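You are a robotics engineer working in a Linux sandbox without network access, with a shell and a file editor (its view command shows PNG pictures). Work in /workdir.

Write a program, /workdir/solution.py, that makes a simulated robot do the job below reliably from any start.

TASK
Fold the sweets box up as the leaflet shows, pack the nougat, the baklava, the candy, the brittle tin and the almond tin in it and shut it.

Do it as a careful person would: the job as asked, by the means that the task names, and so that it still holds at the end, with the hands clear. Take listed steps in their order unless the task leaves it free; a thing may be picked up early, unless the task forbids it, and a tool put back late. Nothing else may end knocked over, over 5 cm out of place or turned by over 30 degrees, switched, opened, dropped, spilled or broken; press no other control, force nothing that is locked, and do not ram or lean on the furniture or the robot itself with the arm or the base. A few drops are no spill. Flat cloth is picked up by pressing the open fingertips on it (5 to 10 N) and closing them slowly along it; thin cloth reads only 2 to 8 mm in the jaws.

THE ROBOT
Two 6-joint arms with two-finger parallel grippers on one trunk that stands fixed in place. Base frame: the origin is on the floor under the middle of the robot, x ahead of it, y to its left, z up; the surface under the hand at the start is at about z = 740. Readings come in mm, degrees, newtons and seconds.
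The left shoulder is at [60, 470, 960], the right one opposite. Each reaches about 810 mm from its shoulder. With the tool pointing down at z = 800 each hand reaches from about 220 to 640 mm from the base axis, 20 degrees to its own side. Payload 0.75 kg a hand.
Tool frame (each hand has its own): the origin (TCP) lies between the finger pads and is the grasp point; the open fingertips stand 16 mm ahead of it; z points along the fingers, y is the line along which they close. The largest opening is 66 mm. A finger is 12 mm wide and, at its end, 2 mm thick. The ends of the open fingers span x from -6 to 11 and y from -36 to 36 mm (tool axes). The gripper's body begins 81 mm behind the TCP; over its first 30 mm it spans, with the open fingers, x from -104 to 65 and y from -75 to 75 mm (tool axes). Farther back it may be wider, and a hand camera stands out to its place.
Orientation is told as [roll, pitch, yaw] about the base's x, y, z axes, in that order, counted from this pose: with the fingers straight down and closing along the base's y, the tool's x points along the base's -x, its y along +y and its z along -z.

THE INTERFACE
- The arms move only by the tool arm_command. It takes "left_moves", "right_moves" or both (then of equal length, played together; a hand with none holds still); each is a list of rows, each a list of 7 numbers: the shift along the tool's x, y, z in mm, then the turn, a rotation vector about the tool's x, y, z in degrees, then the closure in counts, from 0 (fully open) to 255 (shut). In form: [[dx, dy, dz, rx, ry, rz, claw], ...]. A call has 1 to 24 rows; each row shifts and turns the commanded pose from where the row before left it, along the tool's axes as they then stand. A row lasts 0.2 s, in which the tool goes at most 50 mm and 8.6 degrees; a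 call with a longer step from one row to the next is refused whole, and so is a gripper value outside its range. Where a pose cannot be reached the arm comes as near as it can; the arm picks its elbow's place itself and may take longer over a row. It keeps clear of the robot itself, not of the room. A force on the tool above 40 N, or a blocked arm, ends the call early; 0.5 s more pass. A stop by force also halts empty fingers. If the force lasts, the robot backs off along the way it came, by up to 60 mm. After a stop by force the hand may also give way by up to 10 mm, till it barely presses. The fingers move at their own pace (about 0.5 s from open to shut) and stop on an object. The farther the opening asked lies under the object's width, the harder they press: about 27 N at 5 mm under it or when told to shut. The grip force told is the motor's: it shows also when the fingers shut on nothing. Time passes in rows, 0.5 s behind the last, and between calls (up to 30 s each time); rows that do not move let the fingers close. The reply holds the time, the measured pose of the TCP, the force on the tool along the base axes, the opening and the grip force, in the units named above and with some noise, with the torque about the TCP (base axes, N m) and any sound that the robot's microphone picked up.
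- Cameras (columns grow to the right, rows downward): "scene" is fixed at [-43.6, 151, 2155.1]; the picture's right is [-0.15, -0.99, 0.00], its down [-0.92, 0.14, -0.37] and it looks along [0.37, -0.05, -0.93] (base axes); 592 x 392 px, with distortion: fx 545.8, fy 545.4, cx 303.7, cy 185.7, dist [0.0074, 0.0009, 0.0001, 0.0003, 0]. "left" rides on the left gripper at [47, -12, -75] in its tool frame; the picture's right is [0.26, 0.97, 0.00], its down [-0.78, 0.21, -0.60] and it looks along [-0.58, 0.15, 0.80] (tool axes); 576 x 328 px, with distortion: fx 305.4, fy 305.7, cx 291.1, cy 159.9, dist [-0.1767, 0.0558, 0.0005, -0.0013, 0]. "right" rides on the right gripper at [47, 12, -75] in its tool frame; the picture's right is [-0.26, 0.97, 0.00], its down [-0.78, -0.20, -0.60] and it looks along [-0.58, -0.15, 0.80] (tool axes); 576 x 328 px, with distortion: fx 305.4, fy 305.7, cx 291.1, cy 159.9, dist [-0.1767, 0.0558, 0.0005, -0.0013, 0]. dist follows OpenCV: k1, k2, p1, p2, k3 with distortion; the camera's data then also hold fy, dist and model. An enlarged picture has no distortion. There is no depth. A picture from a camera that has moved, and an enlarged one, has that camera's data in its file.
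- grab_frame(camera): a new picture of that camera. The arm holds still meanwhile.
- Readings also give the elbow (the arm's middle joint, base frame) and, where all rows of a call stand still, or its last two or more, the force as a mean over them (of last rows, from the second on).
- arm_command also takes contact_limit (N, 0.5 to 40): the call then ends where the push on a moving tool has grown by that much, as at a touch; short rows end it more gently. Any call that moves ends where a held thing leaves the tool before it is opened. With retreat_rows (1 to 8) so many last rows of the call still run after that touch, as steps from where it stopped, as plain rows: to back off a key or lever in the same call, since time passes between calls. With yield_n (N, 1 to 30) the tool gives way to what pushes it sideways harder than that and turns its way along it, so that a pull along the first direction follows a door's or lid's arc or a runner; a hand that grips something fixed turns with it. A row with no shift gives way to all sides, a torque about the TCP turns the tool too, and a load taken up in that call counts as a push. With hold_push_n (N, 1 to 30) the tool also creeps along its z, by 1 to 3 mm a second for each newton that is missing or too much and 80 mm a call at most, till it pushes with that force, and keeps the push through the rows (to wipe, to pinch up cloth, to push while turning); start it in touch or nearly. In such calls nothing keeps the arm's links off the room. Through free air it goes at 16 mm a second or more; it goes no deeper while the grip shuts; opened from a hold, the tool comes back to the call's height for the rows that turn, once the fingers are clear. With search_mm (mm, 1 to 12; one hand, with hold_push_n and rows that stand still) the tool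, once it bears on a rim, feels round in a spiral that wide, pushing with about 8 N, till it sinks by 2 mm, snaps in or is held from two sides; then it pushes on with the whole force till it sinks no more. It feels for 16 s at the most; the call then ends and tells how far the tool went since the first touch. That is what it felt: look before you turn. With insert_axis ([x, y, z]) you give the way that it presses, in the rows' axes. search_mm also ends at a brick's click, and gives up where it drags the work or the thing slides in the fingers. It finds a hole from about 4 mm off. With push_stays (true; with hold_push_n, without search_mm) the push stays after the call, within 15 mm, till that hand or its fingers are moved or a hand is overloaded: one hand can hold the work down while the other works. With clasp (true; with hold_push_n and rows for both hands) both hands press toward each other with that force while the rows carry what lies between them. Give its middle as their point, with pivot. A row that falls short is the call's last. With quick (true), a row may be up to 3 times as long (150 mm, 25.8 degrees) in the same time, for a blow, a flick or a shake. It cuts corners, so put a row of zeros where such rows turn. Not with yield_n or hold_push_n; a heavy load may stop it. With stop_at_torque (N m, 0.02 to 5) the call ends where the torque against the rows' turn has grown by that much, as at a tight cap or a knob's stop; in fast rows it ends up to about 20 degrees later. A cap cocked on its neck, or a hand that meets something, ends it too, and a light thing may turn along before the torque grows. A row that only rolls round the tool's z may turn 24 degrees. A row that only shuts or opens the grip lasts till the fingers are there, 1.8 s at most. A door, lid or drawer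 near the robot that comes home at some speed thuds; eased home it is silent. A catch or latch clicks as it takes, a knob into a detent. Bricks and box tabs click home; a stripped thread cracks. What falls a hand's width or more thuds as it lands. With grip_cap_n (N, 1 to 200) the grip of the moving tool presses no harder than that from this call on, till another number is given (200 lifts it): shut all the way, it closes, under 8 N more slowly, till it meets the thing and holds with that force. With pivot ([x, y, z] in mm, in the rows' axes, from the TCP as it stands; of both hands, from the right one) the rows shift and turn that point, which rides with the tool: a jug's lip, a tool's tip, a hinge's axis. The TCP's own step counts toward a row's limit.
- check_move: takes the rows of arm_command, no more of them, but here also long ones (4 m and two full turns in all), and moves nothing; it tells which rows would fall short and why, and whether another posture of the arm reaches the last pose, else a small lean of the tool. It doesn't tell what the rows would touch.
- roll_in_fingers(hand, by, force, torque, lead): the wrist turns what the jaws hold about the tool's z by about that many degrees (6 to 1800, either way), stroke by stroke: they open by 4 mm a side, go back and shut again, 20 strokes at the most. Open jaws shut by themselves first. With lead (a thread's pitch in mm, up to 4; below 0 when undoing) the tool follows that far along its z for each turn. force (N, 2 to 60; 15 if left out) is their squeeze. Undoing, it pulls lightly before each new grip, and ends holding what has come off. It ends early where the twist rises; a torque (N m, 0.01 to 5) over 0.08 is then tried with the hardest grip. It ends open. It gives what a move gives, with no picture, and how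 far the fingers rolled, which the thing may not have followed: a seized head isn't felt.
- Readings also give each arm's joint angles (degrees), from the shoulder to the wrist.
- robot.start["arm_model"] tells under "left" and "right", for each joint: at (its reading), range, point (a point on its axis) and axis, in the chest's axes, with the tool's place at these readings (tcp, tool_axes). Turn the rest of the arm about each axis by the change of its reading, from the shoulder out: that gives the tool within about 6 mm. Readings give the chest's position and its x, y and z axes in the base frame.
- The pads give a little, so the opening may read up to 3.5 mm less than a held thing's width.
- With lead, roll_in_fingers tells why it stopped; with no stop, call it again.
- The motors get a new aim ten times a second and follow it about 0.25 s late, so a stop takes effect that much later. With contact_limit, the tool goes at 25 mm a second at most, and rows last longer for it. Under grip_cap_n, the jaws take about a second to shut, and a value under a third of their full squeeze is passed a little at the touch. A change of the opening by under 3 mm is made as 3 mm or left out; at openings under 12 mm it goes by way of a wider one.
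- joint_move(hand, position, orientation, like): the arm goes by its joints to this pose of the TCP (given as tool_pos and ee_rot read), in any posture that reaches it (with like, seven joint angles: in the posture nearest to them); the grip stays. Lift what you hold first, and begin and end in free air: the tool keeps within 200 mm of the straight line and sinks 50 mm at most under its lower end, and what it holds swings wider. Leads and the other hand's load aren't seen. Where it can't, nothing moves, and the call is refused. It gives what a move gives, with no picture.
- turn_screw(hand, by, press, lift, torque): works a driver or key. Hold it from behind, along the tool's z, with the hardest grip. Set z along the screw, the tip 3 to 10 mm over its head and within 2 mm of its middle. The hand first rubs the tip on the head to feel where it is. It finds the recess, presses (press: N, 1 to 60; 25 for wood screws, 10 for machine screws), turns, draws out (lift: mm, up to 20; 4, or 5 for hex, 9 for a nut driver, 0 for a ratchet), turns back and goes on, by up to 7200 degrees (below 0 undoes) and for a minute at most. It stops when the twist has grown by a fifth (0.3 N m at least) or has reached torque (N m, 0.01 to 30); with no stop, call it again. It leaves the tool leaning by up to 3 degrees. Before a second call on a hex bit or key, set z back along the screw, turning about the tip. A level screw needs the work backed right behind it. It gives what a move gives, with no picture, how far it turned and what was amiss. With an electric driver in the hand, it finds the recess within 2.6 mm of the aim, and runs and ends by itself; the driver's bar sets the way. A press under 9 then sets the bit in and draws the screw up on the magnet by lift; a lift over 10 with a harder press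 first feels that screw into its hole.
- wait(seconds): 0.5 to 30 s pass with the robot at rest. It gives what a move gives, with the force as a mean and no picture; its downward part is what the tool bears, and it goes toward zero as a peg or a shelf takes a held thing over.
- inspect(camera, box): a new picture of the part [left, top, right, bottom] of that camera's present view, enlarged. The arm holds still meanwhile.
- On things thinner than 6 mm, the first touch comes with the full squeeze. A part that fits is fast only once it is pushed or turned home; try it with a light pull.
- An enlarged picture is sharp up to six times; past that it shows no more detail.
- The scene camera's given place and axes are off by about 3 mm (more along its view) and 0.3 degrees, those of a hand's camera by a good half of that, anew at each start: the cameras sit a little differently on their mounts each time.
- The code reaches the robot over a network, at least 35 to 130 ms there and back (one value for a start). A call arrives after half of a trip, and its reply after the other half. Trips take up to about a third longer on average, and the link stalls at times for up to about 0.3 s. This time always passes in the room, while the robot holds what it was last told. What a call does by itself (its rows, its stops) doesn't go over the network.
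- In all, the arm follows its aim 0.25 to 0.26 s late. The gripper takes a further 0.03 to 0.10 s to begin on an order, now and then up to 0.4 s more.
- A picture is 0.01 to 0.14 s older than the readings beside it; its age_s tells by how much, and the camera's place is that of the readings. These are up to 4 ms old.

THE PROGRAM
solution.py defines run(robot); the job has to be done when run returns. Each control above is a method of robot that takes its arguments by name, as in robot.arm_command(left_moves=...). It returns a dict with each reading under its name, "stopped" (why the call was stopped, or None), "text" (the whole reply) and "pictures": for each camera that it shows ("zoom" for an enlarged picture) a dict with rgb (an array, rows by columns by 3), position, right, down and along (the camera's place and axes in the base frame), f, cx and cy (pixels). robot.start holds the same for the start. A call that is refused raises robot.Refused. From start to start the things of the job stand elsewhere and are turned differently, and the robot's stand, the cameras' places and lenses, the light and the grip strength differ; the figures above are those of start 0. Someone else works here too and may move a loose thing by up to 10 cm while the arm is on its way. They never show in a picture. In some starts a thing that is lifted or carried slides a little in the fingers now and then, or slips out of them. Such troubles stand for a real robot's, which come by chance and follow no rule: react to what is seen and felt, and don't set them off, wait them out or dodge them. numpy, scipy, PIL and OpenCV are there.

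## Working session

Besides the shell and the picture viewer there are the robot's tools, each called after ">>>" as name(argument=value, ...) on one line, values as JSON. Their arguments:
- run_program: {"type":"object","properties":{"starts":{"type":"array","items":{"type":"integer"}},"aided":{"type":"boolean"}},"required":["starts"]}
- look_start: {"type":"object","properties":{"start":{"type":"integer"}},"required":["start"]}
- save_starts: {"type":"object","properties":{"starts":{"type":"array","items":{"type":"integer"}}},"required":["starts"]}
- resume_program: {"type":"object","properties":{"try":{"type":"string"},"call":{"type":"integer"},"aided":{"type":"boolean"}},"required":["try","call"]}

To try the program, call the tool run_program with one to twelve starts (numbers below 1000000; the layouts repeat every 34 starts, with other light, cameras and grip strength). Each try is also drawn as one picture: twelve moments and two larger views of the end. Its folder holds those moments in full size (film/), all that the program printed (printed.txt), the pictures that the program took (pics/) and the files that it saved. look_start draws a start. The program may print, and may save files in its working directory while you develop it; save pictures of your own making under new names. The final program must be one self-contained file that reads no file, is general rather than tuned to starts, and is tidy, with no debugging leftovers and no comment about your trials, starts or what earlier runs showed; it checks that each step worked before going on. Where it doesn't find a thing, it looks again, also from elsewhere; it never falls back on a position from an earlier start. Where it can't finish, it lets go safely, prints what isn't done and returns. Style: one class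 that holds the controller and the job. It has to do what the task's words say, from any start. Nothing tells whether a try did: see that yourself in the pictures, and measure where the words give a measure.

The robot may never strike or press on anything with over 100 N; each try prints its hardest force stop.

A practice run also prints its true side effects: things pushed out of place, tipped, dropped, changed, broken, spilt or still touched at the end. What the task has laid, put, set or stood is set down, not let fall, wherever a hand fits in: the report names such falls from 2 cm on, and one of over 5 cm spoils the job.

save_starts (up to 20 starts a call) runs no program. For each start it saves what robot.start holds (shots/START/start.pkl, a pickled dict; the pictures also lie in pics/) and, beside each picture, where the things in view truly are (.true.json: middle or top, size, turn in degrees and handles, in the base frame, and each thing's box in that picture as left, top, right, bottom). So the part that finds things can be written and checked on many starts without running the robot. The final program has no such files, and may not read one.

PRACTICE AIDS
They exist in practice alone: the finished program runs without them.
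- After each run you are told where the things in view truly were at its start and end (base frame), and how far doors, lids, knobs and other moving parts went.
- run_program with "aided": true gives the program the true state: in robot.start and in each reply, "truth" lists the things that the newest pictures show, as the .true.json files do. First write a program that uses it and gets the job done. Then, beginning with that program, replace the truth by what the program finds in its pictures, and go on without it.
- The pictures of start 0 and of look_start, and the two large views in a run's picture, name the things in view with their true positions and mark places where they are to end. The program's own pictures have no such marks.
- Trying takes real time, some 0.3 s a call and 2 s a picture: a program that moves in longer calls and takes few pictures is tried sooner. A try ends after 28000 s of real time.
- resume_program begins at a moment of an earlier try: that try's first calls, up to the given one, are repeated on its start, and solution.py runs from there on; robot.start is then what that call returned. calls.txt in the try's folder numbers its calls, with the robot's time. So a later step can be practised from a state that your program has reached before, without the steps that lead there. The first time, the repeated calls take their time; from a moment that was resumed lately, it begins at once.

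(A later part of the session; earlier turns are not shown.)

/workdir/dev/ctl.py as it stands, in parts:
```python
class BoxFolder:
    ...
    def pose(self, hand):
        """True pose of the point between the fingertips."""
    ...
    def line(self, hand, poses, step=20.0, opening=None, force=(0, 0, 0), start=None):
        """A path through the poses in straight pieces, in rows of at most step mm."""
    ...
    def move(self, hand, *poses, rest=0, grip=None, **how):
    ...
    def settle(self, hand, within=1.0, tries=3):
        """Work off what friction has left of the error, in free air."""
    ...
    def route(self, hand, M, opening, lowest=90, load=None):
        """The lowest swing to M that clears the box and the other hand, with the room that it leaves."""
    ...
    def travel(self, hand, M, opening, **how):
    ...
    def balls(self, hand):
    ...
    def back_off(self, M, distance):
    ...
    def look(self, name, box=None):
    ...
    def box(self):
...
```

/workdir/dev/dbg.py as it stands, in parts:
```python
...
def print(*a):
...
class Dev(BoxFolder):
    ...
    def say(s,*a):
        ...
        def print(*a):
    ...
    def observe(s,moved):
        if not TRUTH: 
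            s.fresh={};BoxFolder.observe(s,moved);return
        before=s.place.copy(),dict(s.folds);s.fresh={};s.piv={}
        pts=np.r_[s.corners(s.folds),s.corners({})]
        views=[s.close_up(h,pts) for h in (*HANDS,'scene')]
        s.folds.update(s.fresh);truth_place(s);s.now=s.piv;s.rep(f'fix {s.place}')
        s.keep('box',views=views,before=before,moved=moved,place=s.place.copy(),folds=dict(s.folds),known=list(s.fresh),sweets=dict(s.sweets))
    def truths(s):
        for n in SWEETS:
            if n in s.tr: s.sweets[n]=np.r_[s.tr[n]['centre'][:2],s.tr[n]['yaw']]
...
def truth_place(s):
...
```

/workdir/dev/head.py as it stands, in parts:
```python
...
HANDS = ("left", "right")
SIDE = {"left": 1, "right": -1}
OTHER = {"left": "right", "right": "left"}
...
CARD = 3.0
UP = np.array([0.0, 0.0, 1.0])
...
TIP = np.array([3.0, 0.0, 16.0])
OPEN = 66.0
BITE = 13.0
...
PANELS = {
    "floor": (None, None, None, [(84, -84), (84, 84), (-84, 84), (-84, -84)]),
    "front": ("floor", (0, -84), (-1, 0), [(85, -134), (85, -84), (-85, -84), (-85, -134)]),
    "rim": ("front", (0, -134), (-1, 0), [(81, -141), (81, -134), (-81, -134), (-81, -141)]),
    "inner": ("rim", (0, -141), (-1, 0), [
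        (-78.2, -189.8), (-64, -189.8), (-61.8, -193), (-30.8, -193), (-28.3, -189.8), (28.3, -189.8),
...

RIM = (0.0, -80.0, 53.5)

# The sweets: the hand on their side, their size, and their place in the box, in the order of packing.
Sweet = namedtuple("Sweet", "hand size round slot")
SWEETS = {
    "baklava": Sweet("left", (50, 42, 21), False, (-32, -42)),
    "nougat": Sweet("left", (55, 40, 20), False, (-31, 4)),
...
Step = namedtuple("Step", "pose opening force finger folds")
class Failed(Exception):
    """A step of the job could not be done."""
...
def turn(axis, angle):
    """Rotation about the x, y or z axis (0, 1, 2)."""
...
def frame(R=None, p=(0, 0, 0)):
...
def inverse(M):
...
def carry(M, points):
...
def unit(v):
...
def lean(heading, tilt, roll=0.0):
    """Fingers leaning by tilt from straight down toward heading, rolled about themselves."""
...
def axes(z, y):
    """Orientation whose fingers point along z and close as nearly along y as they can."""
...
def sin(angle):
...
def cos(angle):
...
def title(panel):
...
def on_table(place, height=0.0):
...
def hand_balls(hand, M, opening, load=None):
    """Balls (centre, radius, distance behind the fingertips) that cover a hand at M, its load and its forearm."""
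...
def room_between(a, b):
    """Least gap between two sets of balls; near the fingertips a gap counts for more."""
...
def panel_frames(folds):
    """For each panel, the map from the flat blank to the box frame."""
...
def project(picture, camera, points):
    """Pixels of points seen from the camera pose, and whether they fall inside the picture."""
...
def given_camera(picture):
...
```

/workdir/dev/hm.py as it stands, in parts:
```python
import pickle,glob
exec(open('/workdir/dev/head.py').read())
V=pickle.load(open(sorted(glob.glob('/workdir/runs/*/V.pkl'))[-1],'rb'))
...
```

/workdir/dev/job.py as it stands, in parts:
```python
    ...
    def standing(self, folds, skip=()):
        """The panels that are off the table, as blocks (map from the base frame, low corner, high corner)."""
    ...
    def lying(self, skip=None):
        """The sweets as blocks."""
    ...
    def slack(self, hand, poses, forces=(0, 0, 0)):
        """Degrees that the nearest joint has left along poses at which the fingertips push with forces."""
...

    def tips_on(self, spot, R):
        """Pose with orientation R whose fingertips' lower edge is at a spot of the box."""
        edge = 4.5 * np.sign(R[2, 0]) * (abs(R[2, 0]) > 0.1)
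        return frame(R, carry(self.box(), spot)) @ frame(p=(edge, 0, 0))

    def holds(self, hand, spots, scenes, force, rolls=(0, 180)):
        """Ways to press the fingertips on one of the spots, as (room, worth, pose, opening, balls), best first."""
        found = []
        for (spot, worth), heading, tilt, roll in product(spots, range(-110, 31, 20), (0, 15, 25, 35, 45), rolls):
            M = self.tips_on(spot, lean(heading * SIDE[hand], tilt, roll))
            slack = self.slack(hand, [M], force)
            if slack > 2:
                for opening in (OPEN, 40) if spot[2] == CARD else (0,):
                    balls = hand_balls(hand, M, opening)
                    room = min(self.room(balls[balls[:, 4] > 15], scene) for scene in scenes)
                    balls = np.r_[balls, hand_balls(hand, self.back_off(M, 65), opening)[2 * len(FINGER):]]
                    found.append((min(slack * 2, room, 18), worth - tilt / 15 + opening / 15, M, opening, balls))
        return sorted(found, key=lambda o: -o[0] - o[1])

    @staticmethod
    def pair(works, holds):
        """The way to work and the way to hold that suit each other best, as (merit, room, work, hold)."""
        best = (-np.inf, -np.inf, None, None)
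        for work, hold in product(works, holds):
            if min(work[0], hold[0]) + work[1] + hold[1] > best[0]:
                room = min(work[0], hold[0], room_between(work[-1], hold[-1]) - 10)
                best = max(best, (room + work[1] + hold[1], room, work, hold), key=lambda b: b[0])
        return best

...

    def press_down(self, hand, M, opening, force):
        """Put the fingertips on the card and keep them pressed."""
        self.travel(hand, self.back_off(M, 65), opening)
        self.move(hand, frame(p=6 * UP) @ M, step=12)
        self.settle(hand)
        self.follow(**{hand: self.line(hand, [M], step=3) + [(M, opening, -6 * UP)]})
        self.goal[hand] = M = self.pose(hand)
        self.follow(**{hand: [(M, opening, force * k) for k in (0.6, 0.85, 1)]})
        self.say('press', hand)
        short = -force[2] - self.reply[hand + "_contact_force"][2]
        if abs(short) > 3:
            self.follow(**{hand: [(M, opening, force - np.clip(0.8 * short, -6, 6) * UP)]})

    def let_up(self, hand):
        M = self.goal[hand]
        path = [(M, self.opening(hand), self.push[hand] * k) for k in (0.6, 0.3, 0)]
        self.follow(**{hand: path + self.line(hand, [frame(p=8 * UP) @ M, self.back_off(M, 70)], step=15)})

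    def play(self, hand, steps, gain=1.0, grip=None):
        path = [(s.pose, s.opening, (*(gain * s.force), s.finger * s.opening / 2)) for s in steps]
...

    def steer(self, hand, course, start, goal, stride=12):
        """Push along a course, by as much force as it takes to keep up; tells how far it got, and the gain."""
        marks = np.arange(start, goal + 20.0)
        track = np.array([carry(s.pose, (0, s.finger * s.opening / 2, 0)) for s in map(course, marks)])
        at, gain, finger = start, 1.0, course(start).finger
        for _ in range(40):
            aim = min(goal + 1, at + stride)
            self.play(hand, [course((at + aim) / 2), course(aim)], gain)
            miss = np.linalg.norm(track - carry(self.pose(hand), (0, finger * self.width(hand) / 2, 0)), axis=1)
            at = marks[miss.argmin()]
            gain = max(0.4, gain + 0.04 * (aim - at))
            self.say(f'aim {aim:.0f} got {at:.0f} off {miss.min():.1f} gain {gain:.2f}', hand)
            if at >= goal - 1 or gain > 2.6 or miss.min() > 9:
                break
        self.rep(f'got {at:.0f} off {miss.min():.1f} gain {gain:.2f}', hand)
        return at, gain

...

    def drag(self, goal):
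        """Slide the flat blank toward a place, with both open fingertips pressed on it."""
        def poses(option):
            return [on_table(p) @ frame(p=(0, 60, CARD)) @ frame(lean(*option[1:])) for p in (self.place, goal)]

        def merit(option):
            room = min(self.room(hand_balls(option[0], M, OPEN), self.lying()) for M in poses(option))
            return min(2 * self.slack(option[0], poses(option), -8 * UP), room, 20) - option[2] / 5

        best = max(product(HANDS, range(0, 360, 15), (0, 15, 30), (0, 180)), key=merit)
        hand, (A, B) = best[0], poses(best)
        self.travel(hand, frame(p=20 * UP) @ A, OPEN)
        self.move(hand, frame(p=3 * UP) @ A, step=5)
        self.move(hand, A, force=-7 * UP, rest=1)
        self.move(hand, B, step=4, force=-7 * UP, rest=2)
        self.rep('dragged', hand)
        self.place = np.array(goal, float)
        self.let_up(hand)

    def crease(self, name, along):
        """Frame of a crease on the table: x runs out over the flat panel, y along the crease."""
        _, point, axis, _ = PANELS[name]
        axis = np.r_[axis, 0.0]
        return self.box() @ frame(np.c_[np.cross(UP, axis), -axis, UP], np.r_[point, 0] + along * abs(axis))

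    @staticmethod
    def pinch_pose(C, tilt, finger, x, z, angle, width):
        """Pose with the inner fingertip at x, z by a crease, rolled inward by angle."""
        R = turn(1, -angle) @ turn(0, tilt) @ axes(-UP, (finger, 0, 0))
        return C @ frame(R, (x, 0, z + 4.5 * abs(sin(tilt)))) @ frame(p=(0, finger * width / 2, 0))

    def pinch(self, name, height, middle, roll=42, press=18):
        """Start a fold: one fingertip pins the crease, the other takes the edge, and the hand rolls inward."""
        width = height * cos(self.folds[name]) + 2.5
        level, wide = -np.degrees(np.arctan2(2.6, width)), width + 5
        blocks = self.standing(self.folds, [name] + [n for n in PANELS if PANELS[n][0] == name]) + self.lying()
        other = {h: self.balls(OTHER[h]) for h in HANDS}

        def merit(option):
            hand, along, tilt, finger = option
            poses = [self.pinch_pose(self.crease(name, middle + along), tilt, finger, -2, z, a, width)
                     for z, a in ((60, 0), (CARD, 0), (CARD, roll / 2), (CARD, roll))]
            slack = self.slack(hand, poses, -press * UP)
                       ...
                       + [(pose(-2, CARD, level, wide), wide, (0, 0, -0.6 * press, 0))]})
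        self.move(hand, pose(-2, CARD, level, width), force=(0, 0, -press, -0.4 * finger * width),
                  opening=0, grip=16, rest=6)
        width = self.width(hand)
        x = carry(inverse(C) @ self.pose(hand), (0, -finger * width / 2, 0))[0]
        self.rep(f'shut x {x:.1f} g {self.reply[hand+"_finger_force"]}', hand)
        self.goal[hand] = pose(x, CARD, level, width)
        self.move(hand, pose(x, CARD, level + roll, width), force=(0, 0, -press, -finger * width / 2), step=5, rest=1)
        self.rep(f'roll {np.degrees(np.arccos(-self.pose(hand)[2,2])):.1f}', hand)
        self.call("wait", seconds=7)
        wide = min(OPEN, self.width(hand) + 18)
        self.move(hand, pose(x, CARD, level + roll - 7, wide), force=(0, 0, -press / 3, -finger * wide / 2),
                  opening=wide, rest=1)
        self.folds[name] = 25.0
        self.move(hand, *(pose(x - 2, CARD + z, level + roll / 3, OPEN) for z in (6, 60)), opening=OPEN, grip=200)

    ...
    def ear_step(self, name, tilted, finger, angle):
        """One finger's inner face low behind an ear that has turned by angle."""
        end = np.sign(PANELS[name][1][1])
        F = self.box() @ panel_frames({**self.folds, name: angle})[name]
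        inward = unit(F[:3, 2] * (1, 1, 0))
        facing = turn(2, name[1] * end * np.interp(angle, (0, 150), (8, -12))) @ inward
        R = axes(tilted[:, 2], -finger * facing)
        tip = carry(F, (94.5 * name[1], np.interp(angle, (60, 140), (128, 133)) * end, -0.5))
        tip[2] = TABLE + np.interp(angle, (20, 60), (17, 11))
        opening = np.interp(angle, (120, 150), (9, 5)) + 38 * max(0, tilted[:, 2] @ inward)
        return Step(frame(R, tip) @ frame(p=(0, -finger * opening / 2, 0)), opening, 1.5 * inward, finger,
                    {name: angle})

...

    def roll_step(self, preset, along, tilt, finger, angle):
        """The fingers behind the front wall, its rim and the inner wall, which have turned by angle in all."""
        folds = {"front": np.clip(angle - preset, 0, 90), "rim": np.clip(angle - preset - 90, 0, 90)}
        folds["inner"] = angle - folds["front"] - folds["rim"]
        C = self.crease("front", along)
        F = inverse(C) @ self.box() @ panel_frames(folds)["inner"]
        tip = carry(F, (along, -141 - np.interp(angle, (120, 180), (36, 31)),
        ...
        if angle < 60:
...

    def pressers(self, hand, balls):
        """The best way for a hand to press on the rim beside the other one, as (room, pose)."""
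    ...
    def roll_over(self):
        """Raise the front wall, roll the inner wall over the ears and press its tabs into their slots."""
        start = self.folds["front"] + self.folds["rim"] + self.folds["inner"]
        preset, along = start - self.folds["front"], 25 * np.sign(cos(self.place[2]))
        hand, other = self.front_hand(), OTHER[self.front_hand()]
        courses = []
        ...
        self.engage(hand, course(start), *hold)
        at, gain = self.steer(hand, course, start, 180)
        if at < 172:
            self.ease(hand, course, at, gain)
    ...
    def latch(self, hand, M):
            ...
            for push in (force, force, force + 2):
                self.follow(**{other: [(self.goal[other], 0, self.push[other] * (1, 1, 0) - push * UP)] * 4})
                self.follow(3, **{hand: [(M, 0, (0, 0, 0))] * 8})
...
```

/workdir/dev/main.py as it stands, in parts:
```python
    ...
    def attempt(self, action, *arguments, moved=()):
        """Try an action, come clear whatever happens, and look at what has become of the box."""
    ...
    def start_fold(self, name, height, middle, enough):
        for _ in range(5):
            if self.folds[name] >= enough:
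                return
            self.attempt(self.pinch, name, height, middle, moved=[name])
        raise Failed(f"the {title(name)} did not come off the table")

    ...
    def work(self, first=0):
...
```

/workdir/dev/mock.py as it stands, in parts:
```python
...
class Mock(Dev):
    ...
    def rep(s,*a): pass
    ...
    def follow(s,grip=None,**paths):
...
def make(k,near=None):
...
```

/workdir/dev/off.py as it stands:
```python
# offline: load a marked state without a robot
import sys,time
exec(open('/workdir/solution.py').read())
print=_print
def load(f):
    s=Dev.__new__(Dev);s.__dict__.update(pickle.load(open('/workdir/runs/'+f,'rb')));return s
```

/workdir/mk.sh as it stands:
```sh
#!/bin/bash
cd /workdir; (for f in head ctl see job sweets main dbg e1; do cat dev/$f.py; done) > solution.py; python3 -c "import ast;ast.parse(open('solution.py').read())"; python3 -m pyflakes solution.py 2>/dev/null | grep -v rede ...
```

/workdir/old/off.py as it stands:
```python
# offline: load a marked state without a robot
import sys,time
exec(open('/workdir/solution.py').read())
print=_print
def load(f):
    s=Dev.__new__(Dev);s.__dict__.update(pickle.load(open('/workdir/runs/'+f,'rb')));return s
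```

```bash
cd /workdir && awk '$1>=330 && $1<=402' runs/049_start11/v.txt | sed -E 's/ (bear|fear\+|side\+)[+-]?=[-0-9.]*//g' | cut -c1-200; awk '$1>=480 && $1<=496' runs/049_start11/v.txt | sed -E 's/ (bear|fear\+|side\+)[+-]?=[-0-9.]*//g' | cut -c1-200; ls old
```

```text
334 aim 30 got 31 off 1.2 gain 0.96 tip [  24.  -181.3   26.5] e [-1.   1.4  2. ] F [ 4.4  0.  -3.2] w 0.0 | 386 -72 741 -3.0  inner=24.5 rim=4.0 front=7.2 side-=82.5 fear-=89.8
335 aim 43 got 44 off 1.8 gain 0.92 tip [  23.5 -169.4   46.8] e [-1.5  1.1  0.6] F [-1.6 -2.8 -2.9] w 0.0 | 386 -72 741 -3.0  inner=32.2 rim=8.6 front=12.2 side-=82.5 fear-=89.8
336 aim 56 got 57 off 1.5 gain 0.88 tip [  23.8 -152.5   65. ] e [-1.2  0.6  0.7] F [-1.3 -2.3 -2.9] w 0.0 | 386 -72 741 -3.0  inner=36.4 rim=11.0 front=23.5 side-=82.5 fear-=89.8
337 aim 69 got 70 off 0.7 gain 0.84 tip [  24.4 -135.3   79.4] e [-0.6  1.2  1.2] F [-0.3 -3.  -3.2] w 0.0 | 386 -72 741 -3.0  inner=35.7 rim=10.8 front=37.7 side-=82.5 fear-=89.8
338 aim 82 got 82 off 1.1 gain 0.84 tip [  24.3 -120.9   86.6] e [-0.7  0.   1. ] F [-0.9 -3.6 -0.7] w 7.3 | 386 -72 741 -3.0  inner=35.0 rim=10.2 front=50.4 side-=82.5 fear-=89.8
339 aim 94 got 94 off 1.3 gain 0.84 tip [  24.4 -105.7   89.4] e [-0.6 -0.6  0.9] F [-2.8 -4.2  1.3] w 14.9 | 386 -72 741 -3.0  inner=33.1 rim=9.0 front=63.9 side-=82.5 fear-=89.8
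340 aim 106 got 106 off 2.0 gain 0.84 tip [ 24.1 -88.3  88.9] e [-0.9  0.1  1.7] F [-1.7 -3.9  1.4] w 22.7 | 386 -72 741 -3.0  inner=33.1 rim=9.0 front=76.0 side-=82.5 fear-=89.8
341 aim 118 got 119 off 4.5 gain 0.80 tip [ 24.1 -78.7  86.4] e [-0.9  2.2  3.7] F [-0.3 -2.8  2.6] w 30.4 | 386 -72 741 -3.0  inner=34.6 rim=10.0 front=81.6 side-=82.5 fear-=89.8
342 aim 131 got 131 off 7.1 gain 0.80 tip [ 23.4 -71.6  79.7] e [-1.6  4.3  4.9] F [-1.8 -3.1  3.2] w 38.9 | 386 -72 741 -3.0  inner=39.2 rim=12.1 front=84.8 side-=82.5 fear-=89.8
343 aim 143 got 140 off 10.1 gain 0.92 tip [ 23.2 -66.3  74. ] e [-1.8  6.4  7.9] F [-2.1 -3.6  7.8] w 45.6 | 386 -72 741 -3.0  inner=40.0 rim=12.3 front=89.6 side-=82.5 fear-=89.9
344 eased tip [  23.1 -132.1   80.4] e [-1.9 -1.3 -1.1] F [0.4 1.  1.3] w 1.7 | 386 -72 741 -3.0  inner=21.0 rim=1.4 front=52.8 side-=82.5 fear-=89.8
363 press tip [ 1.7 15.8  7.1] e [ 0.   0.1 -0.4] F [ 2.3 -3.4 15.7] w 65.9 | 386 -72 741 -3.0  side-=82.5 fear-=89.8 front=46.5 rim=1.4 inner=20.7
371 aim 81 got 83 off 2.3 gain 0.92 tip [  22.9 -123.    85.6] e [-2.1  3.3  2.6] F [-0.2 -0.9 -2.4] w 5.9 | 386 -72 741 -3.0  inner=20.7 rim=1.5 front=60.4 side-=82.5 fear-=89.8
372 aim 95 got 97 off 1.1 gain 0.84 tip [  24.  -104.8   88.1] e [-1.   3.5  0.7] F [-3.  -2.5  0.6] w 15.5 | 386 -72 741 -3.0  inner=23.7 rim=3.3 front=72.4 side-=82.5 fear-=89.8
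373 aim 109 got 112 off 2.4 gain 0.72 tip [ 23.3 -84.5  87.5] e [-1.7  4.4  1.2] F [-3.  -2.3  1.2] w 24.4 | 386 -71 741 -3.0  inner=27.9 rim=5.7 front=83.2 side-=82.5 fear-=89.8
374 aim 124 got 128 off 5.3 gain 0.56 tip [ 23.4 -73.4  82. ] e [-1.6  5.7  2.3] F [-2.1 -2.   3.4] w 33.4 | 386 -71 741 -3.0  inner=33.7 rim=8.4 front=87.8 side-=82.5 fear-=89.8
375 aim 140 got 142 off 8.8 gain 0.48 tip [ 23.4 -66.3  73.1] e [-1.6  7.6  4.2] F [-1.9 -1.7  5.6] w 43.9 | 386 -71 741 -3.0  inner=40.6 rim=11.5 front=90.3 side-=82.5 fear-=90.7
376 aim 154 got 154 off 7.7 gain 0.48 tip [ 23.8 -64.4  62. ] e [-1.2  6.4  3.5] F [-2.1 -1.7  6.1] w 51.2 | 386 -71 741 -3.0  inner=49.6 rim=13.3 front=91.6 side-=82.2 fear-=100.3
377 aim 166 got 165 off 3.4 gain 0.52 tip [ 24.7 -64.1  52.9] e [-0.3  3.   1.8] F [-3.3 -4.5  7.6] w 48.9 | 386 -71 741 -3.0  rim=13.1 inner=60.7 front=92.9 side-=81.8 fear-=114.8
378 aim 177 got 174 off 2.2 gain 0.64 tip [ 24.7 -63.9  45.8] e [-0.3  2.1  2.2] F [-2.9 -4.9  8. ] w 49.1 | 386 -71 741 -3.0  rim=12.6 inner=71.5 front=94.4 side-=79.6 fear-=122.8
379 aim 181 got 178 off 2.1 gain 0.76 tip [ 25.3 -63.8  43. ] e [0.3 2.2 2.1] F [-5.2 -5.5  9.7] w 48.9 | 386 -71 741 -3.0  rim=11.9 inner=75.6 front=95.3 side-=78.1 fear-=124.0
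380 aim 181 got 178 off 2.0 gain 0.89 tip [ 25.3 -63.8  43. ] e [0.3 2.1 2.1] F [-1.8 -6.   7.9] w 48.9 | 386 -71 741 -3.0  rim=11.9 inner=75.6 front=95.3 side-=78.1 fear-=124.0
381 aim 181 got 178 off 2.1 gain 1.01 tip [ 25.3 -63.7  43. ] e [0.3 2.2 2.1] F [-2.6 -6.4  9.9] w 48.9 | 386 -71 741 -3.0  rim=11.9 inner=75.6 front=95.3 side-=78.2 fear-=124.1
382 aim 181 got 178 off 2.3 gain 1.14 tip [ 25.3 -63.5  43. ] e [0.3 2.4 2.1] F [-1.2 -6.8 10.2] w 48.7 | 386 -71 741 -3.0  rim=11.9 inner=75.6 front=95.3 side-=78.2 fear-=124.2
383 aim 181 got 178 off 2.4 gain 1.26 tip [ 25.3 -63.6  42.9] e [0.3 2.4 2. ] F [-2.5 -6.9  9.7] w 48.9 | 386 -71 741 -3.0  rim=12.0 inner=75.7 front=95.4 side-=78.2 fear-=124.4
384 aim 181 got 178 off 2.4 gain 1.38 tip [ 25.2 -63.5  42.9] e [0.2 2.5 1.9] F [-1.8 -5.8  9.9] w 48.9 | 386 -71 741 -3.0  rim=12.0 inner=75.7 front=95.3 side-=78.3 fear-=124.4
385 aim 181 got 179 off 2.5 gain 1.47 tip [ 25.3 -63.4  42.7] e [0.3 2.5 1.7] F [-1.6 -7.9 14.5] w 49.1 | 386 -71 741 -3.0  rim=12.1 inner=75.8 front=95.4 side-=78.4 fear-=124.6
386 aim 181 got 179 off 2.5 gain 1.55 tip [ 25.1 -63.4  42.7] e [0.1 2.5 1.8] F [-1.4 -7.4  8.8] w 48.9 | 386 -71 741 -3.0  rim=12.2 inner=75.8 front=95.3 side-=78.4 fear-=124.8
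387 aim 181 got 179 off 2.5 gain 1.64 tip [ 25.2 -63.4  42.6] e [0.2 2.6 1.7] F [ 0.  -4.8  8. ] w 49.1 | 386 -71 741 -3.0  rim=12.2 inner=75.9 front=95.3 side-=78.4 fear-=124.8
388 aim 181 got 179 off 2.5 gain 1.72 tip [ 25.1 -63.4  42.7] e [0.1 2.5 1.8] F [-1.2 -4.9  7.4] w 49.1 | 386 -71 741 -3.0  rim=12.2 inner=76.0 front=95.3 side-=78.5 fear-=124.9
389 aim 181 got 179 off 2.5 gain 1.80 tip [ 25.2 -63.3  42.7] e [0.2 2.7 1.8] F [-2.3 -5.8  9.1] w 48.9 | 386 -71 741 -3.0  rim=12.1 inner=76.1 front=95.2 side-=78.5 fear-=125.0
390 aim 181 got 179 off 2.6 gain 1.89 tip [ 25.2 -63.3  42.5] e [0.2 2.7 1.6] F [-1.2 -7.1 12.1] w 48.9 | 386 -71 741 -3.0  rim=12.1 inner=76.2 front=95.3 side-=78.6 fear-=125.2
391 aim 181 got 179 off 2.7 gain 1.97 tip [ 24.9 -63.2  42.3] e [-0.1  2.7  1.4] F [-1.7 -7.6  9.5] w 49.1 | 386 -71 741 -3.0  rim=12.2 inner=76.2 front=95.3 side-=78.6 fear-=125.3
392 aim 181 got 179 off 2.7 gain 2.06 tip [ 24.9 -63.1  42.2] e [-0.1  2.9  1.3] F [-0.7 -6.8 11.7] w 48.9 | 386 -71 741 -3.0  rim=12.2 inner=76.3 front=95.3 side-=78.7 fear-=125.4
393 aim 181 got 179 off 2.8 gain 2.14 tip [ 24.9 -63.2  42.2] e [-0.1  2.7  1.2] F [-0.  -7.7  9.2] w 49.1 | 386 -71 741 -3.0  rim=12.2 inner=76.4 front=95.3 side-=78.7 fear-=125.6
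394 aim 181 got 179 off 2.8 gain 2.22 tip [ 24.8 -63.1  42.2] e [-0.2  2.8  1.3] F [ 0.5 -6.6 11.1] w 49.1 | 386 -71 741 -3.0  rim=12.2 inner=76.4 front=95.2 side-=78.7 fear-=125.6
395 aim 181 got 180 off 2.7 gain 2.27 tip [ 24.8 -63.3  42. ] e [-0.2  2.7  1.1] F [ 0.7 -4.4 10. ] w 49.1 | 386 -71 741 -3.0  rim=12.2 inner=76.6 front=95.3 side-=78.8 fear-=125.8
396 v 185 tip [ 26.3 -62.   47.3] e [0. 0. 0.] F [-0.6 -2.6  3. ] w 42.4 | 387 -70 741 -2.0  rim=12.2 inner=77.1 front=95.0 side-=79.1 fear-=126.0
397 v 215 tip [ 30.7 -53.6  50.9] e [ 5.7 19.3 28.3] F [ -9.  -12.6  30.6] w 35.9 | 392 -62 741 -3.0  rim=6.3 inner=84.2 front=95.1 side-=79.7 fear-=125.9
398 v 245 tip [ 30.8 -53.3  54.4] e [ 5.8 27.2 33.9] F [-5.9 -7.2 29.3] w 33.6 | 392 -62 741 -3.0  inner=84.1 rim=7.7 front=95.0 side-=80.7 fear-=126.8
400 squeeze 12 tip [ 30.9 -54.4  53.7] e [ 5.9 26.1 33.2] F [-2.4  1.  32.3] w 33.6 | 392 -62 741 -3.0  inner=85.7 rim=7.9 front=94.2 fear-=126.9 side-=81.9
401 squeeze 12 tip [ 30.9 -54.6  53.5] e [ 5.9 25.9 33. ] F [-2.   2.6 31.9] w 33.6 | 392 -62 741 -3.0  inner=86.3 rim=8.0 front=94.0 fear-=126.9 side-=82.3
402 squeeze 5 tip [ 31.2 -55.1  53.1] e [ 6.2 25.4 32.6] F [-2.2  1.8 31.5] w 33.8 | 392 -62 741 -3.0  inner=84.9 rim=10.5 front=93.4 fear-=126.9 side-=82.9
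486 aim 158 got 164 off 6.6 gain 0.76 tip [ 19.4 -91.8  48.9] e [-5.6  5.6 -4. ] F [-3.5 -2.8  1.6] w 51.0 | 408 -73 741 -2.0  rim=15.5 inner=87.2 front=62.8 fear-=88.3 side-=85.6
487 aim 176 got 175 off 7.1 gain 0.80 tip [ 22.6 -75.2  46.8] e [-2.4 -3.3 -5.3] F [-4.2 -6.3  5.6] w 33.6 | 408 -73 741 -2.0  rim=14.6 inner=87.2 front=86.1 fear-=89.1 side-=85.6
488 aim 181 got 190 off 2.9 gain 0.42 tip [ 23.6 -70.9  42.3] e [-1.4 -1.3 -5.9] F [-1.7 -5.8 -0.7] w 40.7 | 408 -73 741 -2.0  rim=15.1 inner=88.3 front=87.3 fear-=89.4 side-=85.6
489 v 185 tip [ 24.8 -69.4  33.5] e [-0.2 -0.2 -2.5] F [-3.2 -6.8  5.4] w 35.3 | 408 -73 741 -2.0  rim=18.4 inner=105.5 front=90.6 fear-=91.5 side-=85.6
490 v 215 tip [ 25.5 -73.1  27.3] e [0.5 0.3 1. ] F [-5.6 -9.6  7. ] w 25.0 | 408 -73 741 -2.0  inner=122.9 rim=23.0 front=90.5 fear-=90.3 side-=85.9
491 v 245 tip [ 25.5 -78.6  24.3] e [0.5 1.9 3.5] F [ -5.9 -11.6   8.6] w 12.6 | 408 -73 741 -2.0  inner=124.2 front=90.5 rim=45.8 fear-=89.9 side-=87.1
493 squeeze 12 tip [ 23.5 -71.8  22.6] e [-1.5  8.7  1.9] F [4.5 6.  6.2] w 8.4 | 405 -63 742 -2.0  inner=122.0 front=90.6 rim=57.1 fear-=90.0 side-=87.6
494 squeeze 12 tip [ 23.7 -75.1  22.6] e [-1.3  5.4  1.9] F [-0.7  1.7  4.8] w 8.4 | 406 -67 742 -2.0  inner=121.0 front=90.5 rim=58.4 fear-=90.0 side-=87.7
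495 squeeze 5 tip [ 23.8 -75.1  22.5] e [-1.2  5.4  1.8] F [0.5 3.3 7.6] w 8.6 | 406 -67 742 -2.0  inner=120.4 front=90.5 rim=59.0 fear-=90.0 side-=87.8
base.py
ctl.py
dbg.py
e1.py
fit1.py
fit2.py
fit3.py
head.py
hm.py
job.py
job2.py
job3.py
kin.py
lg.py
mont.py
off.py
piv.py
rect.py
rect2.py
t1.py
top.py
top2.py
tq.py
tq2.py
tq3.py
tr.py
```

```bash
cd /workdir && cat > /tmp/p1.py <<'EOF'
import re
def sub(f,a,b,n=1):
    s=open(f).read(); assert s.count(a)>=1,(f,a); open(f,'w').write(s.replace(a,b,n))
def between(f,a,b,new):
    s=open(f).read(); i=s.index(a); j=s.index(b,i); open(f,'w').write(s[:i]+new+s[j:])
EOF
cp /tmp/p1.py dev/ed.py
cat > /tmp/p2.py <<'EOF'
exec(open('/workdir/dev/ed.py').read())
J='/workdir/dev/job.py'
between(J,'    def press_down(','    def let_up(','''    def press_down(self, hand, M, opening, force):
        """Put the fingertips on the card and keep them pressed."""
        self.travel(hand, self.back_off(M, 65), opening)
        self.move(hand, frame(p=6 * UP) @ M, step=12)
        self.bear_down(hand, M, opening, force)

    def bear_down(self, hand, M, opening, force):
        """From just above M, feel for the card and press on it with a force."""
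        push = np.r_[force, 0][:4]
        self.settle(hand)
        self.follow(**{hand: self.line(hand, [M], step=3) + [(M, opening, (0, 0, -6, push[3]))]})
        self.goal[hand] = M = self.pose(hand)
        self.follow(**{hand: [(M, opening, push * (k, k, k, 1)) for k in (0.6, 0.85, 1)]})
        self.say('press', hand)
        short = -push[2] - self.reply[hand + "_contact_force"][2]
        if abs(short) > 3:
            self.follow(**{hand: [(M, opening, push - (0, 0, np.clip(0.8 * short, -6, 6), 0))]})

''')
between(J,'    def drag(','    def crease(','''    def drag(self, goal):
        """Slide the flat blank to a place, with the fingertips of both hands pressed on it."""
        count = int(max(abs(goal - self.place) * (1, 1, 2.5)) / 5) + 2
        tracks, lid = {}, np.sign(cos(self.place[2]))
        for hand in HANDS:
            spot = carry(inverse(self.box()), self.box()[:3, 3]) + (0, 75 + 135 * SIDE[hand] * lid, CARD)
            points = np.array([carry(on_table(p), spot) for p in np.linspace(self.place, goal, count)])

            def merit(option):
                poses = [self.tips_at(p, lean(*option)) for p in points[[0, -1]]]
                room = min(self.room(hand_balls(hand, M, 0), self.lying()) for M in poses)
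                return min(2 * self.slack(hand, poses, -8 * UP), room, 16) - abs(option[1] - 20) / 5

            R = lean(*max(product(SIDE[hand] * np.arange(-110, 1, 20), (10, 20, 30, 40), (0, 180)), key=merit))
            tracks[hand] = [self.tips_at(p, R) for p in points]
            self.travel(hand, frame(p=12 * UP) @ tracks[hand][0], 0)
        self.follow(**{h: self.line(h, tracks[h][:1], step=4) + [(tracks[h][0], 0, -7 * UP)] * 2 for h in HANDS})
        pull = {h: 3 * unit(tracks[h][-1][:3, 3] - tracks[h][0][:3, 3]) - 7 * UP for h in HANDS}
        self.follow(**{h: [(M, 0, pull[h]) for M in tracks[h][1:]] for h in HANDS})
        for _ in range(3):
            self.rep('dragged', 'left'); self.rep('dragged', 'right')
            miss = {h: (tracks[h][-1] - self.pose(h))[:3, 3] * (1, 1, 0) for h in HANDS}
            if max(map(np.linalg.norm, miss.values())) > 3:
                self.follow(**{h: self.line(h, [frame(p=miss[h]) @ self.goal[h]], 4, force=pull[h]) for h in HANDS})
        self.place = np.array(goal, float)
        self.follow(**{h: [(self.pose(h), 0, -k * UP) for k in (7, 3)]
                       + [(frame(p=z * UP) @ self.pose(h), 0, (0, 0, 0)) for z in (5, 20, 45)] for h in HANDS})

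''')
sub(J,'carry(inverse(self.box()), self.box()[:3, 3]) + (0, 75 + 135','(0, 75 + 135')
between(J,'    def tips_on(','    def holds(','''    @staticmethod
    def tips_at(point, R):
        """Pose with orientation R whose fingertips' lower edge is at a point."""
        return frame(R, point) @ frame(p=(4.5 * np.sign(R[2, 0]) * (abs(R[2, 0]) > 0.1), 0, 0))

    def tips_on(self, spot, R):
        return self.tips_at(carry(self.box(), spot), R)

''')
sub(J,'def pinch(self, name, height, middle, roll=42, press=18):','def pinch(self, name, height, middle, trim, roll=42, press=21):')
sub(J,'level, wide = -np.degrees(np.arctan2(2.6, width)), width + 5','level, wide = trim - np.degrees(np.arctan2(2.6, width)), width + 5')
between(J,'''        self.settle(hand)
        self.follow(**{hand: self.line(hand, [pose(-2, CARD + 1''','''        self.rep(f'roll''','''        self.bear_down(hand, pose(-2, CARD, level, wide), wide, (0, 0, -press, -0.4 * finger * width))
        press, z = -self.push[hand][2], carry(inverse(C) @ self.pose(hand), (0, -finger * wide / 2, 0))[2]
        z -= 4.5 * abs(sin(tilt))
        self.move(hand, pose(-2, z, level, width), force=self.push[hand], opening=0, grip=16, rest=6)
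        x = carry(inverse(C) @ self.pose(hand), (0, -finger * self.width(hand) / 2, 0))[0]
        self.rep(f'shut x {x:.1f} z {z:.1f} p {press:.0f} g {self.reply[hand+"_finger_force"]}', hand)
        if self.width(hand) < width - 10:
            raise Failed(f"the fingers slid on the {title(name)}")
        width = self.width(hand)
        self.goal[hand] = pose(x, z, level, width)
        self.move(hand, pose(x, z, level + roll, width), force=(0, 0, -press, -finger * width / 2), step=5, rest=1)
''')
sub(J,'self.move(hand, pose(x, CARD, level + roll - 7, wide)','self.move(hand, pose(x, z, level + roll - 7, wide)')
sub(J,'*(pose(x - 2, CARD + z, level + roll / 3, OPEN) for z in (6, 60))','*(pose(x - 2, z + up, level + roll / 3, OPEN) for up in (6, 60))')
sub(J,'np.interp(angle, (120, 150), (9, 5))','np.interp(angle, (120, 150), (10, 8))')
sub(J,'def steer(self, hand, course, start, goal, stride=12):','def steer(self, hand, course, start, goal, stride=12, short=1):')
sub(J,'if at >= goal - 1 or','if at >= goal - short or')
between(J,'    def roll_step(','    def pressers(','''    def roll_step(self, start, along, tilt, finger, angle):
        """The fingers behind the front wall, its rim and the inner wall, which have turned by angle in all."""
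        usual = [[np.interp(u, ROLL.sum(1), column) for column in ROLL.T] for u in (sum(start), angle)]
        folds = usual[1] + np.subtract(start, usual[0]) * np.clip(1 - (angle - sum(start)) / 40, 0, 1)
        folds = dict(zip(("front", "rim", "inner"), folds))
        C = self.crease("front", along)
        F = inverse(C) @ self.box() @ panel_frames(folds)["inner"]
        tip = carry(F, (along, -141 - np.interp(angle, (120, 180, 270), (37, 35, 33)),
                        np.interp(angle, (90, 180, 220), (-3, -1, 0))))
        out = np.interp(angle, (20, 60, 180, 270), (32, 38, 38, 0))
        if angle < 60:
            under = carry(F, (along, -190, 0)) - BITE * np.array([sin(out - 20), 0, cos(out - 20)]) + (3, 0, 0)
            tip += min(1, (60 - angle) / 20) * (under - tip)
            tip[2] = max(tip[2], 4)
        astride = (np.interp(angle, (205, 245), (9, CARD / 2)) - tip[0]) / cos(out)
        opening = np.interp(angle, (70, 140, 160), (0, 50, astride)) if angle < 160 else astride
        rise = np.interp(angle, (15, 60, 105, 140, 180, 225, 270), (45, 25, 0, -45, -85, -75, -40))
        size = np.interp(angle, (15, 110, 140, 180, 225, 270), (2.5, 2.5, 4.5, 7, 6, 4))
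        R = turn(1, out) @ turn(0, tilt) @ axes(-UP, (-finger, 0, 0))
        force = C[:3, :3] @ np.array([-cos(rise), 0, sin(rise)]) * size
        return Step(C @ frame(R, tip) @ frame(p=(0, -finger * opening / 2, 0)), opening, force, finger, folds)

''')
sub(J,'''        start = self.folds["front"] + self.folds["rim"] + self.folds["inner"]
        preset, along = start - self.folds["front"], 25 * np.sign(cos(self.place[2]))
''','''        preset = [self.folds[name] for name in ("front", "rim", "inner")]
        start, along = sum(preset), 25 * np.sign(cos(self.place[2]))
''')
sub(J,'''self.steer(hand, course, start, 180)
        if at < 172:''','''self.steer(hand, course, start, 182, short=6)
        if at < 170:''')
sub('/workdir/dev/head.py','RIM = (0.0, -80.0, 53.5)\n','''RIM = (0.0, -80.0, 53.5)

# How front wall, rim and inner wall share the turn as they are rolled over.
ROLL = np.array([(0, 0, 0), (0, 0, 18), (11, 8, 31), (24, 10, 36), (86, 10, 36), (90, 12, 40), (90, 13, 77),
                 (90, 18, 107), (90, 23, 123), (90, 58, 122), (90, 90, 122)], float)
''')
M='/workdir/dev/main.py'
sub(M,'''        for _ in range(5):
            if self.folds[name] >= enough:
                return
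            self.attempt(self.pinch, name, height, middle, moved=[name])
        raise Failed(f"the {title(name)} did not come off the table")''','''        for trim in (0, 0, 1, -1, 2, -2):
            if self.folds[name] < enough:
                self.attempt(self.pinch, name, height, middle, trim, moved=[name])
        if self.folds[name] < enough:
            raise Failed(f"the {title(name)} did not come off the table")''')
D='/workdir/dev/dbg.py'
sub(D,'''        s.folds.update(s.fresh);truth_place(s)''','''        s.complete(moved)
        s.folds.update(s.fresh);truth_place(s)''')
sub(D,'''    def truths(s):''','''    def complete(s,moved):
        for n in list(PANELS)[1:]:
            if n not in s.fresh and (n in moved or abs(s.folds[n])>3 or abs(s.folds.get(PANELS[n][0],0))>3):
                for cam in ('scene','left','right'):
                    if n in s.fresh: break
                    p=carry(s.box()@panel_frames(s.folds)[n],np.r_[np.mean(PANELS[n][3],0),0]);pic=s.lenses[cam]
                    C=given_camera(pic) if cam=='scene' else s.pose(cam)@frame(p=-TIP)@s.mount[cam]
                    px,ok=project(pic,C,p);hw=np.array([24,16] if cam=='scene' else [44,26])
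                    px=np.clip(px,hw,np.array(pic['rgb'].shape[1::-1])-hw)
                    s.look(cam,np.r_[px-hw,px+hw].astype(int).tolist())
                if n not in s.fresh: print('no truth',n)
    def truths(s):''')
EOF
python3 /tmp/p2.py && ./mk.sh && timeout 900 python3 dev/mock.py 0 14 2>&1 | grep -v "^plan\|^pinch" | cut -c1-200
```

```text
(no output)
```

```bash
cd /workdir && ./mk.sh; timeout 900 python3 dev/mock.py 0 14 2>&1 | cut -c1-200
```

```text
== 0 [482. -75.  25.] 300
transfer baklava 20.7 [ 0.  0. -1.] [ 0.  0. -1.]
pinch right side ('right', 0, 10, -1) 8.3
plan right side 18 [18.  0.] right [-0.2  0.5 -0.8] [18. -5.] [ 2.2 -1.8  5.6] [ 0.5 -0.3 -0.8] 66.0
pinch left side ('right', 0, 0, -1) 16.4
plan left side 17.1 [18.   1.5] left [ 0.2 -0.3 -0.9] [17.1 -8.6] [ -0.3 -41.5   5.6] [-0.2  0.5 -0.8] 40
pinch inner ('right', 0, 0, -1) 16.6
plan right front ear 4.4 [4.4 0. ] right [ 0.  0. -1.] [ 6.2 -0.4] [ 3.6 29.4  5.6] [ 0.6 -0.1 -0.8] 66.0
plan left front ear 1.4 [ 1.4 -4. ] right [ 0.   0.3 -1. ] [18.  -0.4] [ 0.  26.3  5.6] [ 0.  -0.6 -0.8] 66.0
plan front 5.8 [ 5.8 11.8] right [ 0.   0.5 -0.8] [18.   0.4] [ 0.  16.3  5.6] [ 0.  -0.6 -0.8] 66.0
presser 11.6 [ 0.4 -0.4 -0.8]
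Traceback (most recent call last):
  File "/workdir/dev/mock.py", line 38, in <module>
    k,*n=map(int,a.split(','));s=make(k,*n);t=time.time();print('==',k,s.place,s.near_edge);s.work();print('rows',s.rows,'cpu',round(time.time()-t))
                                                                                            ~~~~~~^^
  File "<string>", line 1446, in work
  File "<string>", line 1390, in fold_front
  File "<string>", line 1326, in attempt
  File "<string>", line 1101, in roll_over
  File "<string>", line 1120, in latch
ValueError: operands could not be broadcast together with shapes (4,) (3,) 
```

```bash
cd /workdir && cat > /tmp/p2.py <<'EOF'
exec(open('/workdir/dev/ed.py').read())
J='/workdir/dev/job.py'
sub(J,'self.push[other] * (1, 1, 0) - push * UP)','(*self.push[other][:2], -push))')
EOF
python3 /tmp/p2.py; ./mk.sh; timeout 900 python3 dev/mock.py 0 14 2>&1 | grep -v "^plan\|^pinch"| cut -c1-200
```

```text
== 0 [482. -75.  25.] 300
transfer baklava 20.7 [ 0.  0. -1.] [ 0.  0. -1.]
presser 11.6 [ 0.4 -0.4 -0.8]
transfer baklava 5.3 [ 0.   0.4 -0.9] [-0.  -0.4 -0.9]
transfer nougat 8.1 [-0.2  0.2 -1. ] [ 0.  -0.3 -1. ]
transfer candy 12.2 [ 0.2 -0.1 -1. ] [ 0.  -0.2 -1. ]
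transfer brittle tin 15.1 [-0.2 -0.  -1. ] [ 0.1 -0.2 -1. ]
transfer almond tin 14.5 [ 0.2  0.  -1. ] [ 0.1  0.1 -1. ]
The box is folded, packed and shut.
rows 3311 cpu 28
== 14 [405.  50. 173.] 270.0
transfer brittle tin 21.0 [ 0.  0. -1.] [ 0.  0. -1.]
presser 11.6 [ 0.4  0.4 -0.8]
tight route left -2.4
transfer baklava 12.0 [ 0.3 -0.1 -1. ] [ 0.   0.3 -1. ]
tight route left -19.4
transfer nougat 15.6 [ 0.  0. -1.] [ 0.  0. -1.]
transfer candy 13.5 [ 0.  0. -1.] [ 0.  0. -1.]
transfer brittle tin 6.4 [ 0.3 -0.3 -0.9] [-0.1  0.4 -0.9]
transfer almond tin 10.6 [ 0.1  0.2 -1. ] [-0.   0.2 -1. ]
The box is folded, packed and shut.
rows 3280 cpu 27
```

```bash
cd /workdir && cat > /tmp/m2.py <<'EOF'
__name__='x'
exec(open('/workdir/dev/mock.py').read())
def travel(s,hand,M,opening,**how):
    room,path=s.route(hand,M,opening,**how)
    if room<5:
        load=how.get('load');names=[n for n in PANELS]
        print('TIGHT',hand,round(room,1),load,sys._getframe(1).f_code.co_name,len(path))
        for i,(X,_,_) in enumerate(path):
            b=hand_balls(hand,X,max(opening,s.width(hand)),load)
            base=s.room(b,[]);r={title(n):s.room(b,s.standing(s.folds,set(PANELS)-{n})) for n in PANELS};r['sweets']=s.room(b,s.lying(load));r['other']=room_between(b,s.balls(OTHER[hand]))-10
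            r={k:round(v) for k,v in r.items() if v<min(base,5)}
            if r or base<5: print('  ',i,X[:3,3],X[:3,2],X[:3,0],round(base),r)
    s.follow(**{hand:path})
Mock.travel=travel
for a in sys.argv[1:]:
    k,*n=map(int,a.split(','));s=make(k,*n);print('==',k);s.work()
EOF
timeout 900 python3 /tmp/m2.py 14 11 2>&1 | grep -v "^plan\|^pinch"| cut -c1-200
```

```text
== 14
transfer brittle tin 21.0 [ 0.  0. -1.] [ 0.  0. -1.]
presser 11.6 [ 0.4  0.4 -0.8]
TIGHT left -2.4 None engage 16
   14 [281.4 -82.9 875.4] [ 0.4 -0.5 -0.8] [ 0.2  0.9 -0.4] -2 {}
   15 [ 257.  -105.5  868.3] [ 0.4 -0.5 -0.8] [ 0.2  0.9 -0.4] -23 {}
transfer baklava 12.0 [ 0.3 -0.1 -1. ] [ 0.   0.3 -1. ]
TIGHT left -19.4 baklava transfer 24
   7 [643.5 311.8 965. ] [ 0.2 -0.  -1. ] [-1.  -0.1 -0.2] -3 {}
   8 [627.6 286.7 965. ] [ 0.2 -0.  -1. ] [-1.  -0.3 -0.2] -19 {}
   9 [610.8 262.8 965. ] [ 0.1  0.  -1. ] [-0.9 -0.4 -0.1] -6 {}
transfer nougat 15.6 [ 0.  0. -1.] [ 0.  0. -1.]
transfer candy 13.5 [ 0.  0. -1.] [ 0.  0. -1.]
transfer brittle tin 6.4 [ 0.3 -0.3 -0.9] [-0.1  0.4 -0.9]
transfer almond tin 10.6 [ 0.1  0.2 -1. ] [-0.   0.2 -1. ]
The box is folded, packed and shut.
== 11
transfer almond tin 21.0 [ 0.  0. -1.] [ 0.  0. -1.]
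presser 11.6 [ 0.4 -0.4 -0.8]
TIGHT right -2.4 None engage 16
   14 [281.4  82.9 875.4] [ 0.4  0.5 -0.8] [ 0.2 -0.9 -0.4] -2 {}
   15 [257.  105.5 868.3] [ 0.4  0.5 -0.8] [ 0.2 -0.9 -0.4] -23 {}
transfer baklava 7.2 [ 0.3  0.3 -0.9] [ 0.  -0.4 -0.9]
transfer nougat 11.7 [-0.2 -0.2 -1. ] [ 0.  -0.3 -1. ]
transfer candy 13.5 [ 0.4  0.  -0.9] [ 0.  -0.4 -0.9]
transfer candy 12.3 [ 0.  0. -1.] [ 0.  0. -1.]
TIGHT left -42.3 candy transfer 16
   8 [458.3 126.5 884.4] [-0.  0. -1.] [0. 1. 0.] 149 {'lid': -40, 'flap': -6, 'right wing': -24}
   9 [445.6  93.6 883.7] [ 0. -0. -1.] [-0.  1. -0.] 161 {'lid': -19, 'flap': -4, 'right wing': -42}
transfer brittle tin 6.8 [ 0.3  0.3 -0.9] [ 0.4 -0.1 -0.9]
transfer almond tin 14.5 [ 0.1 -0.1 -1. ] [ 0.1  0.1 -1. ]
The box is folded, packed and shut.
```

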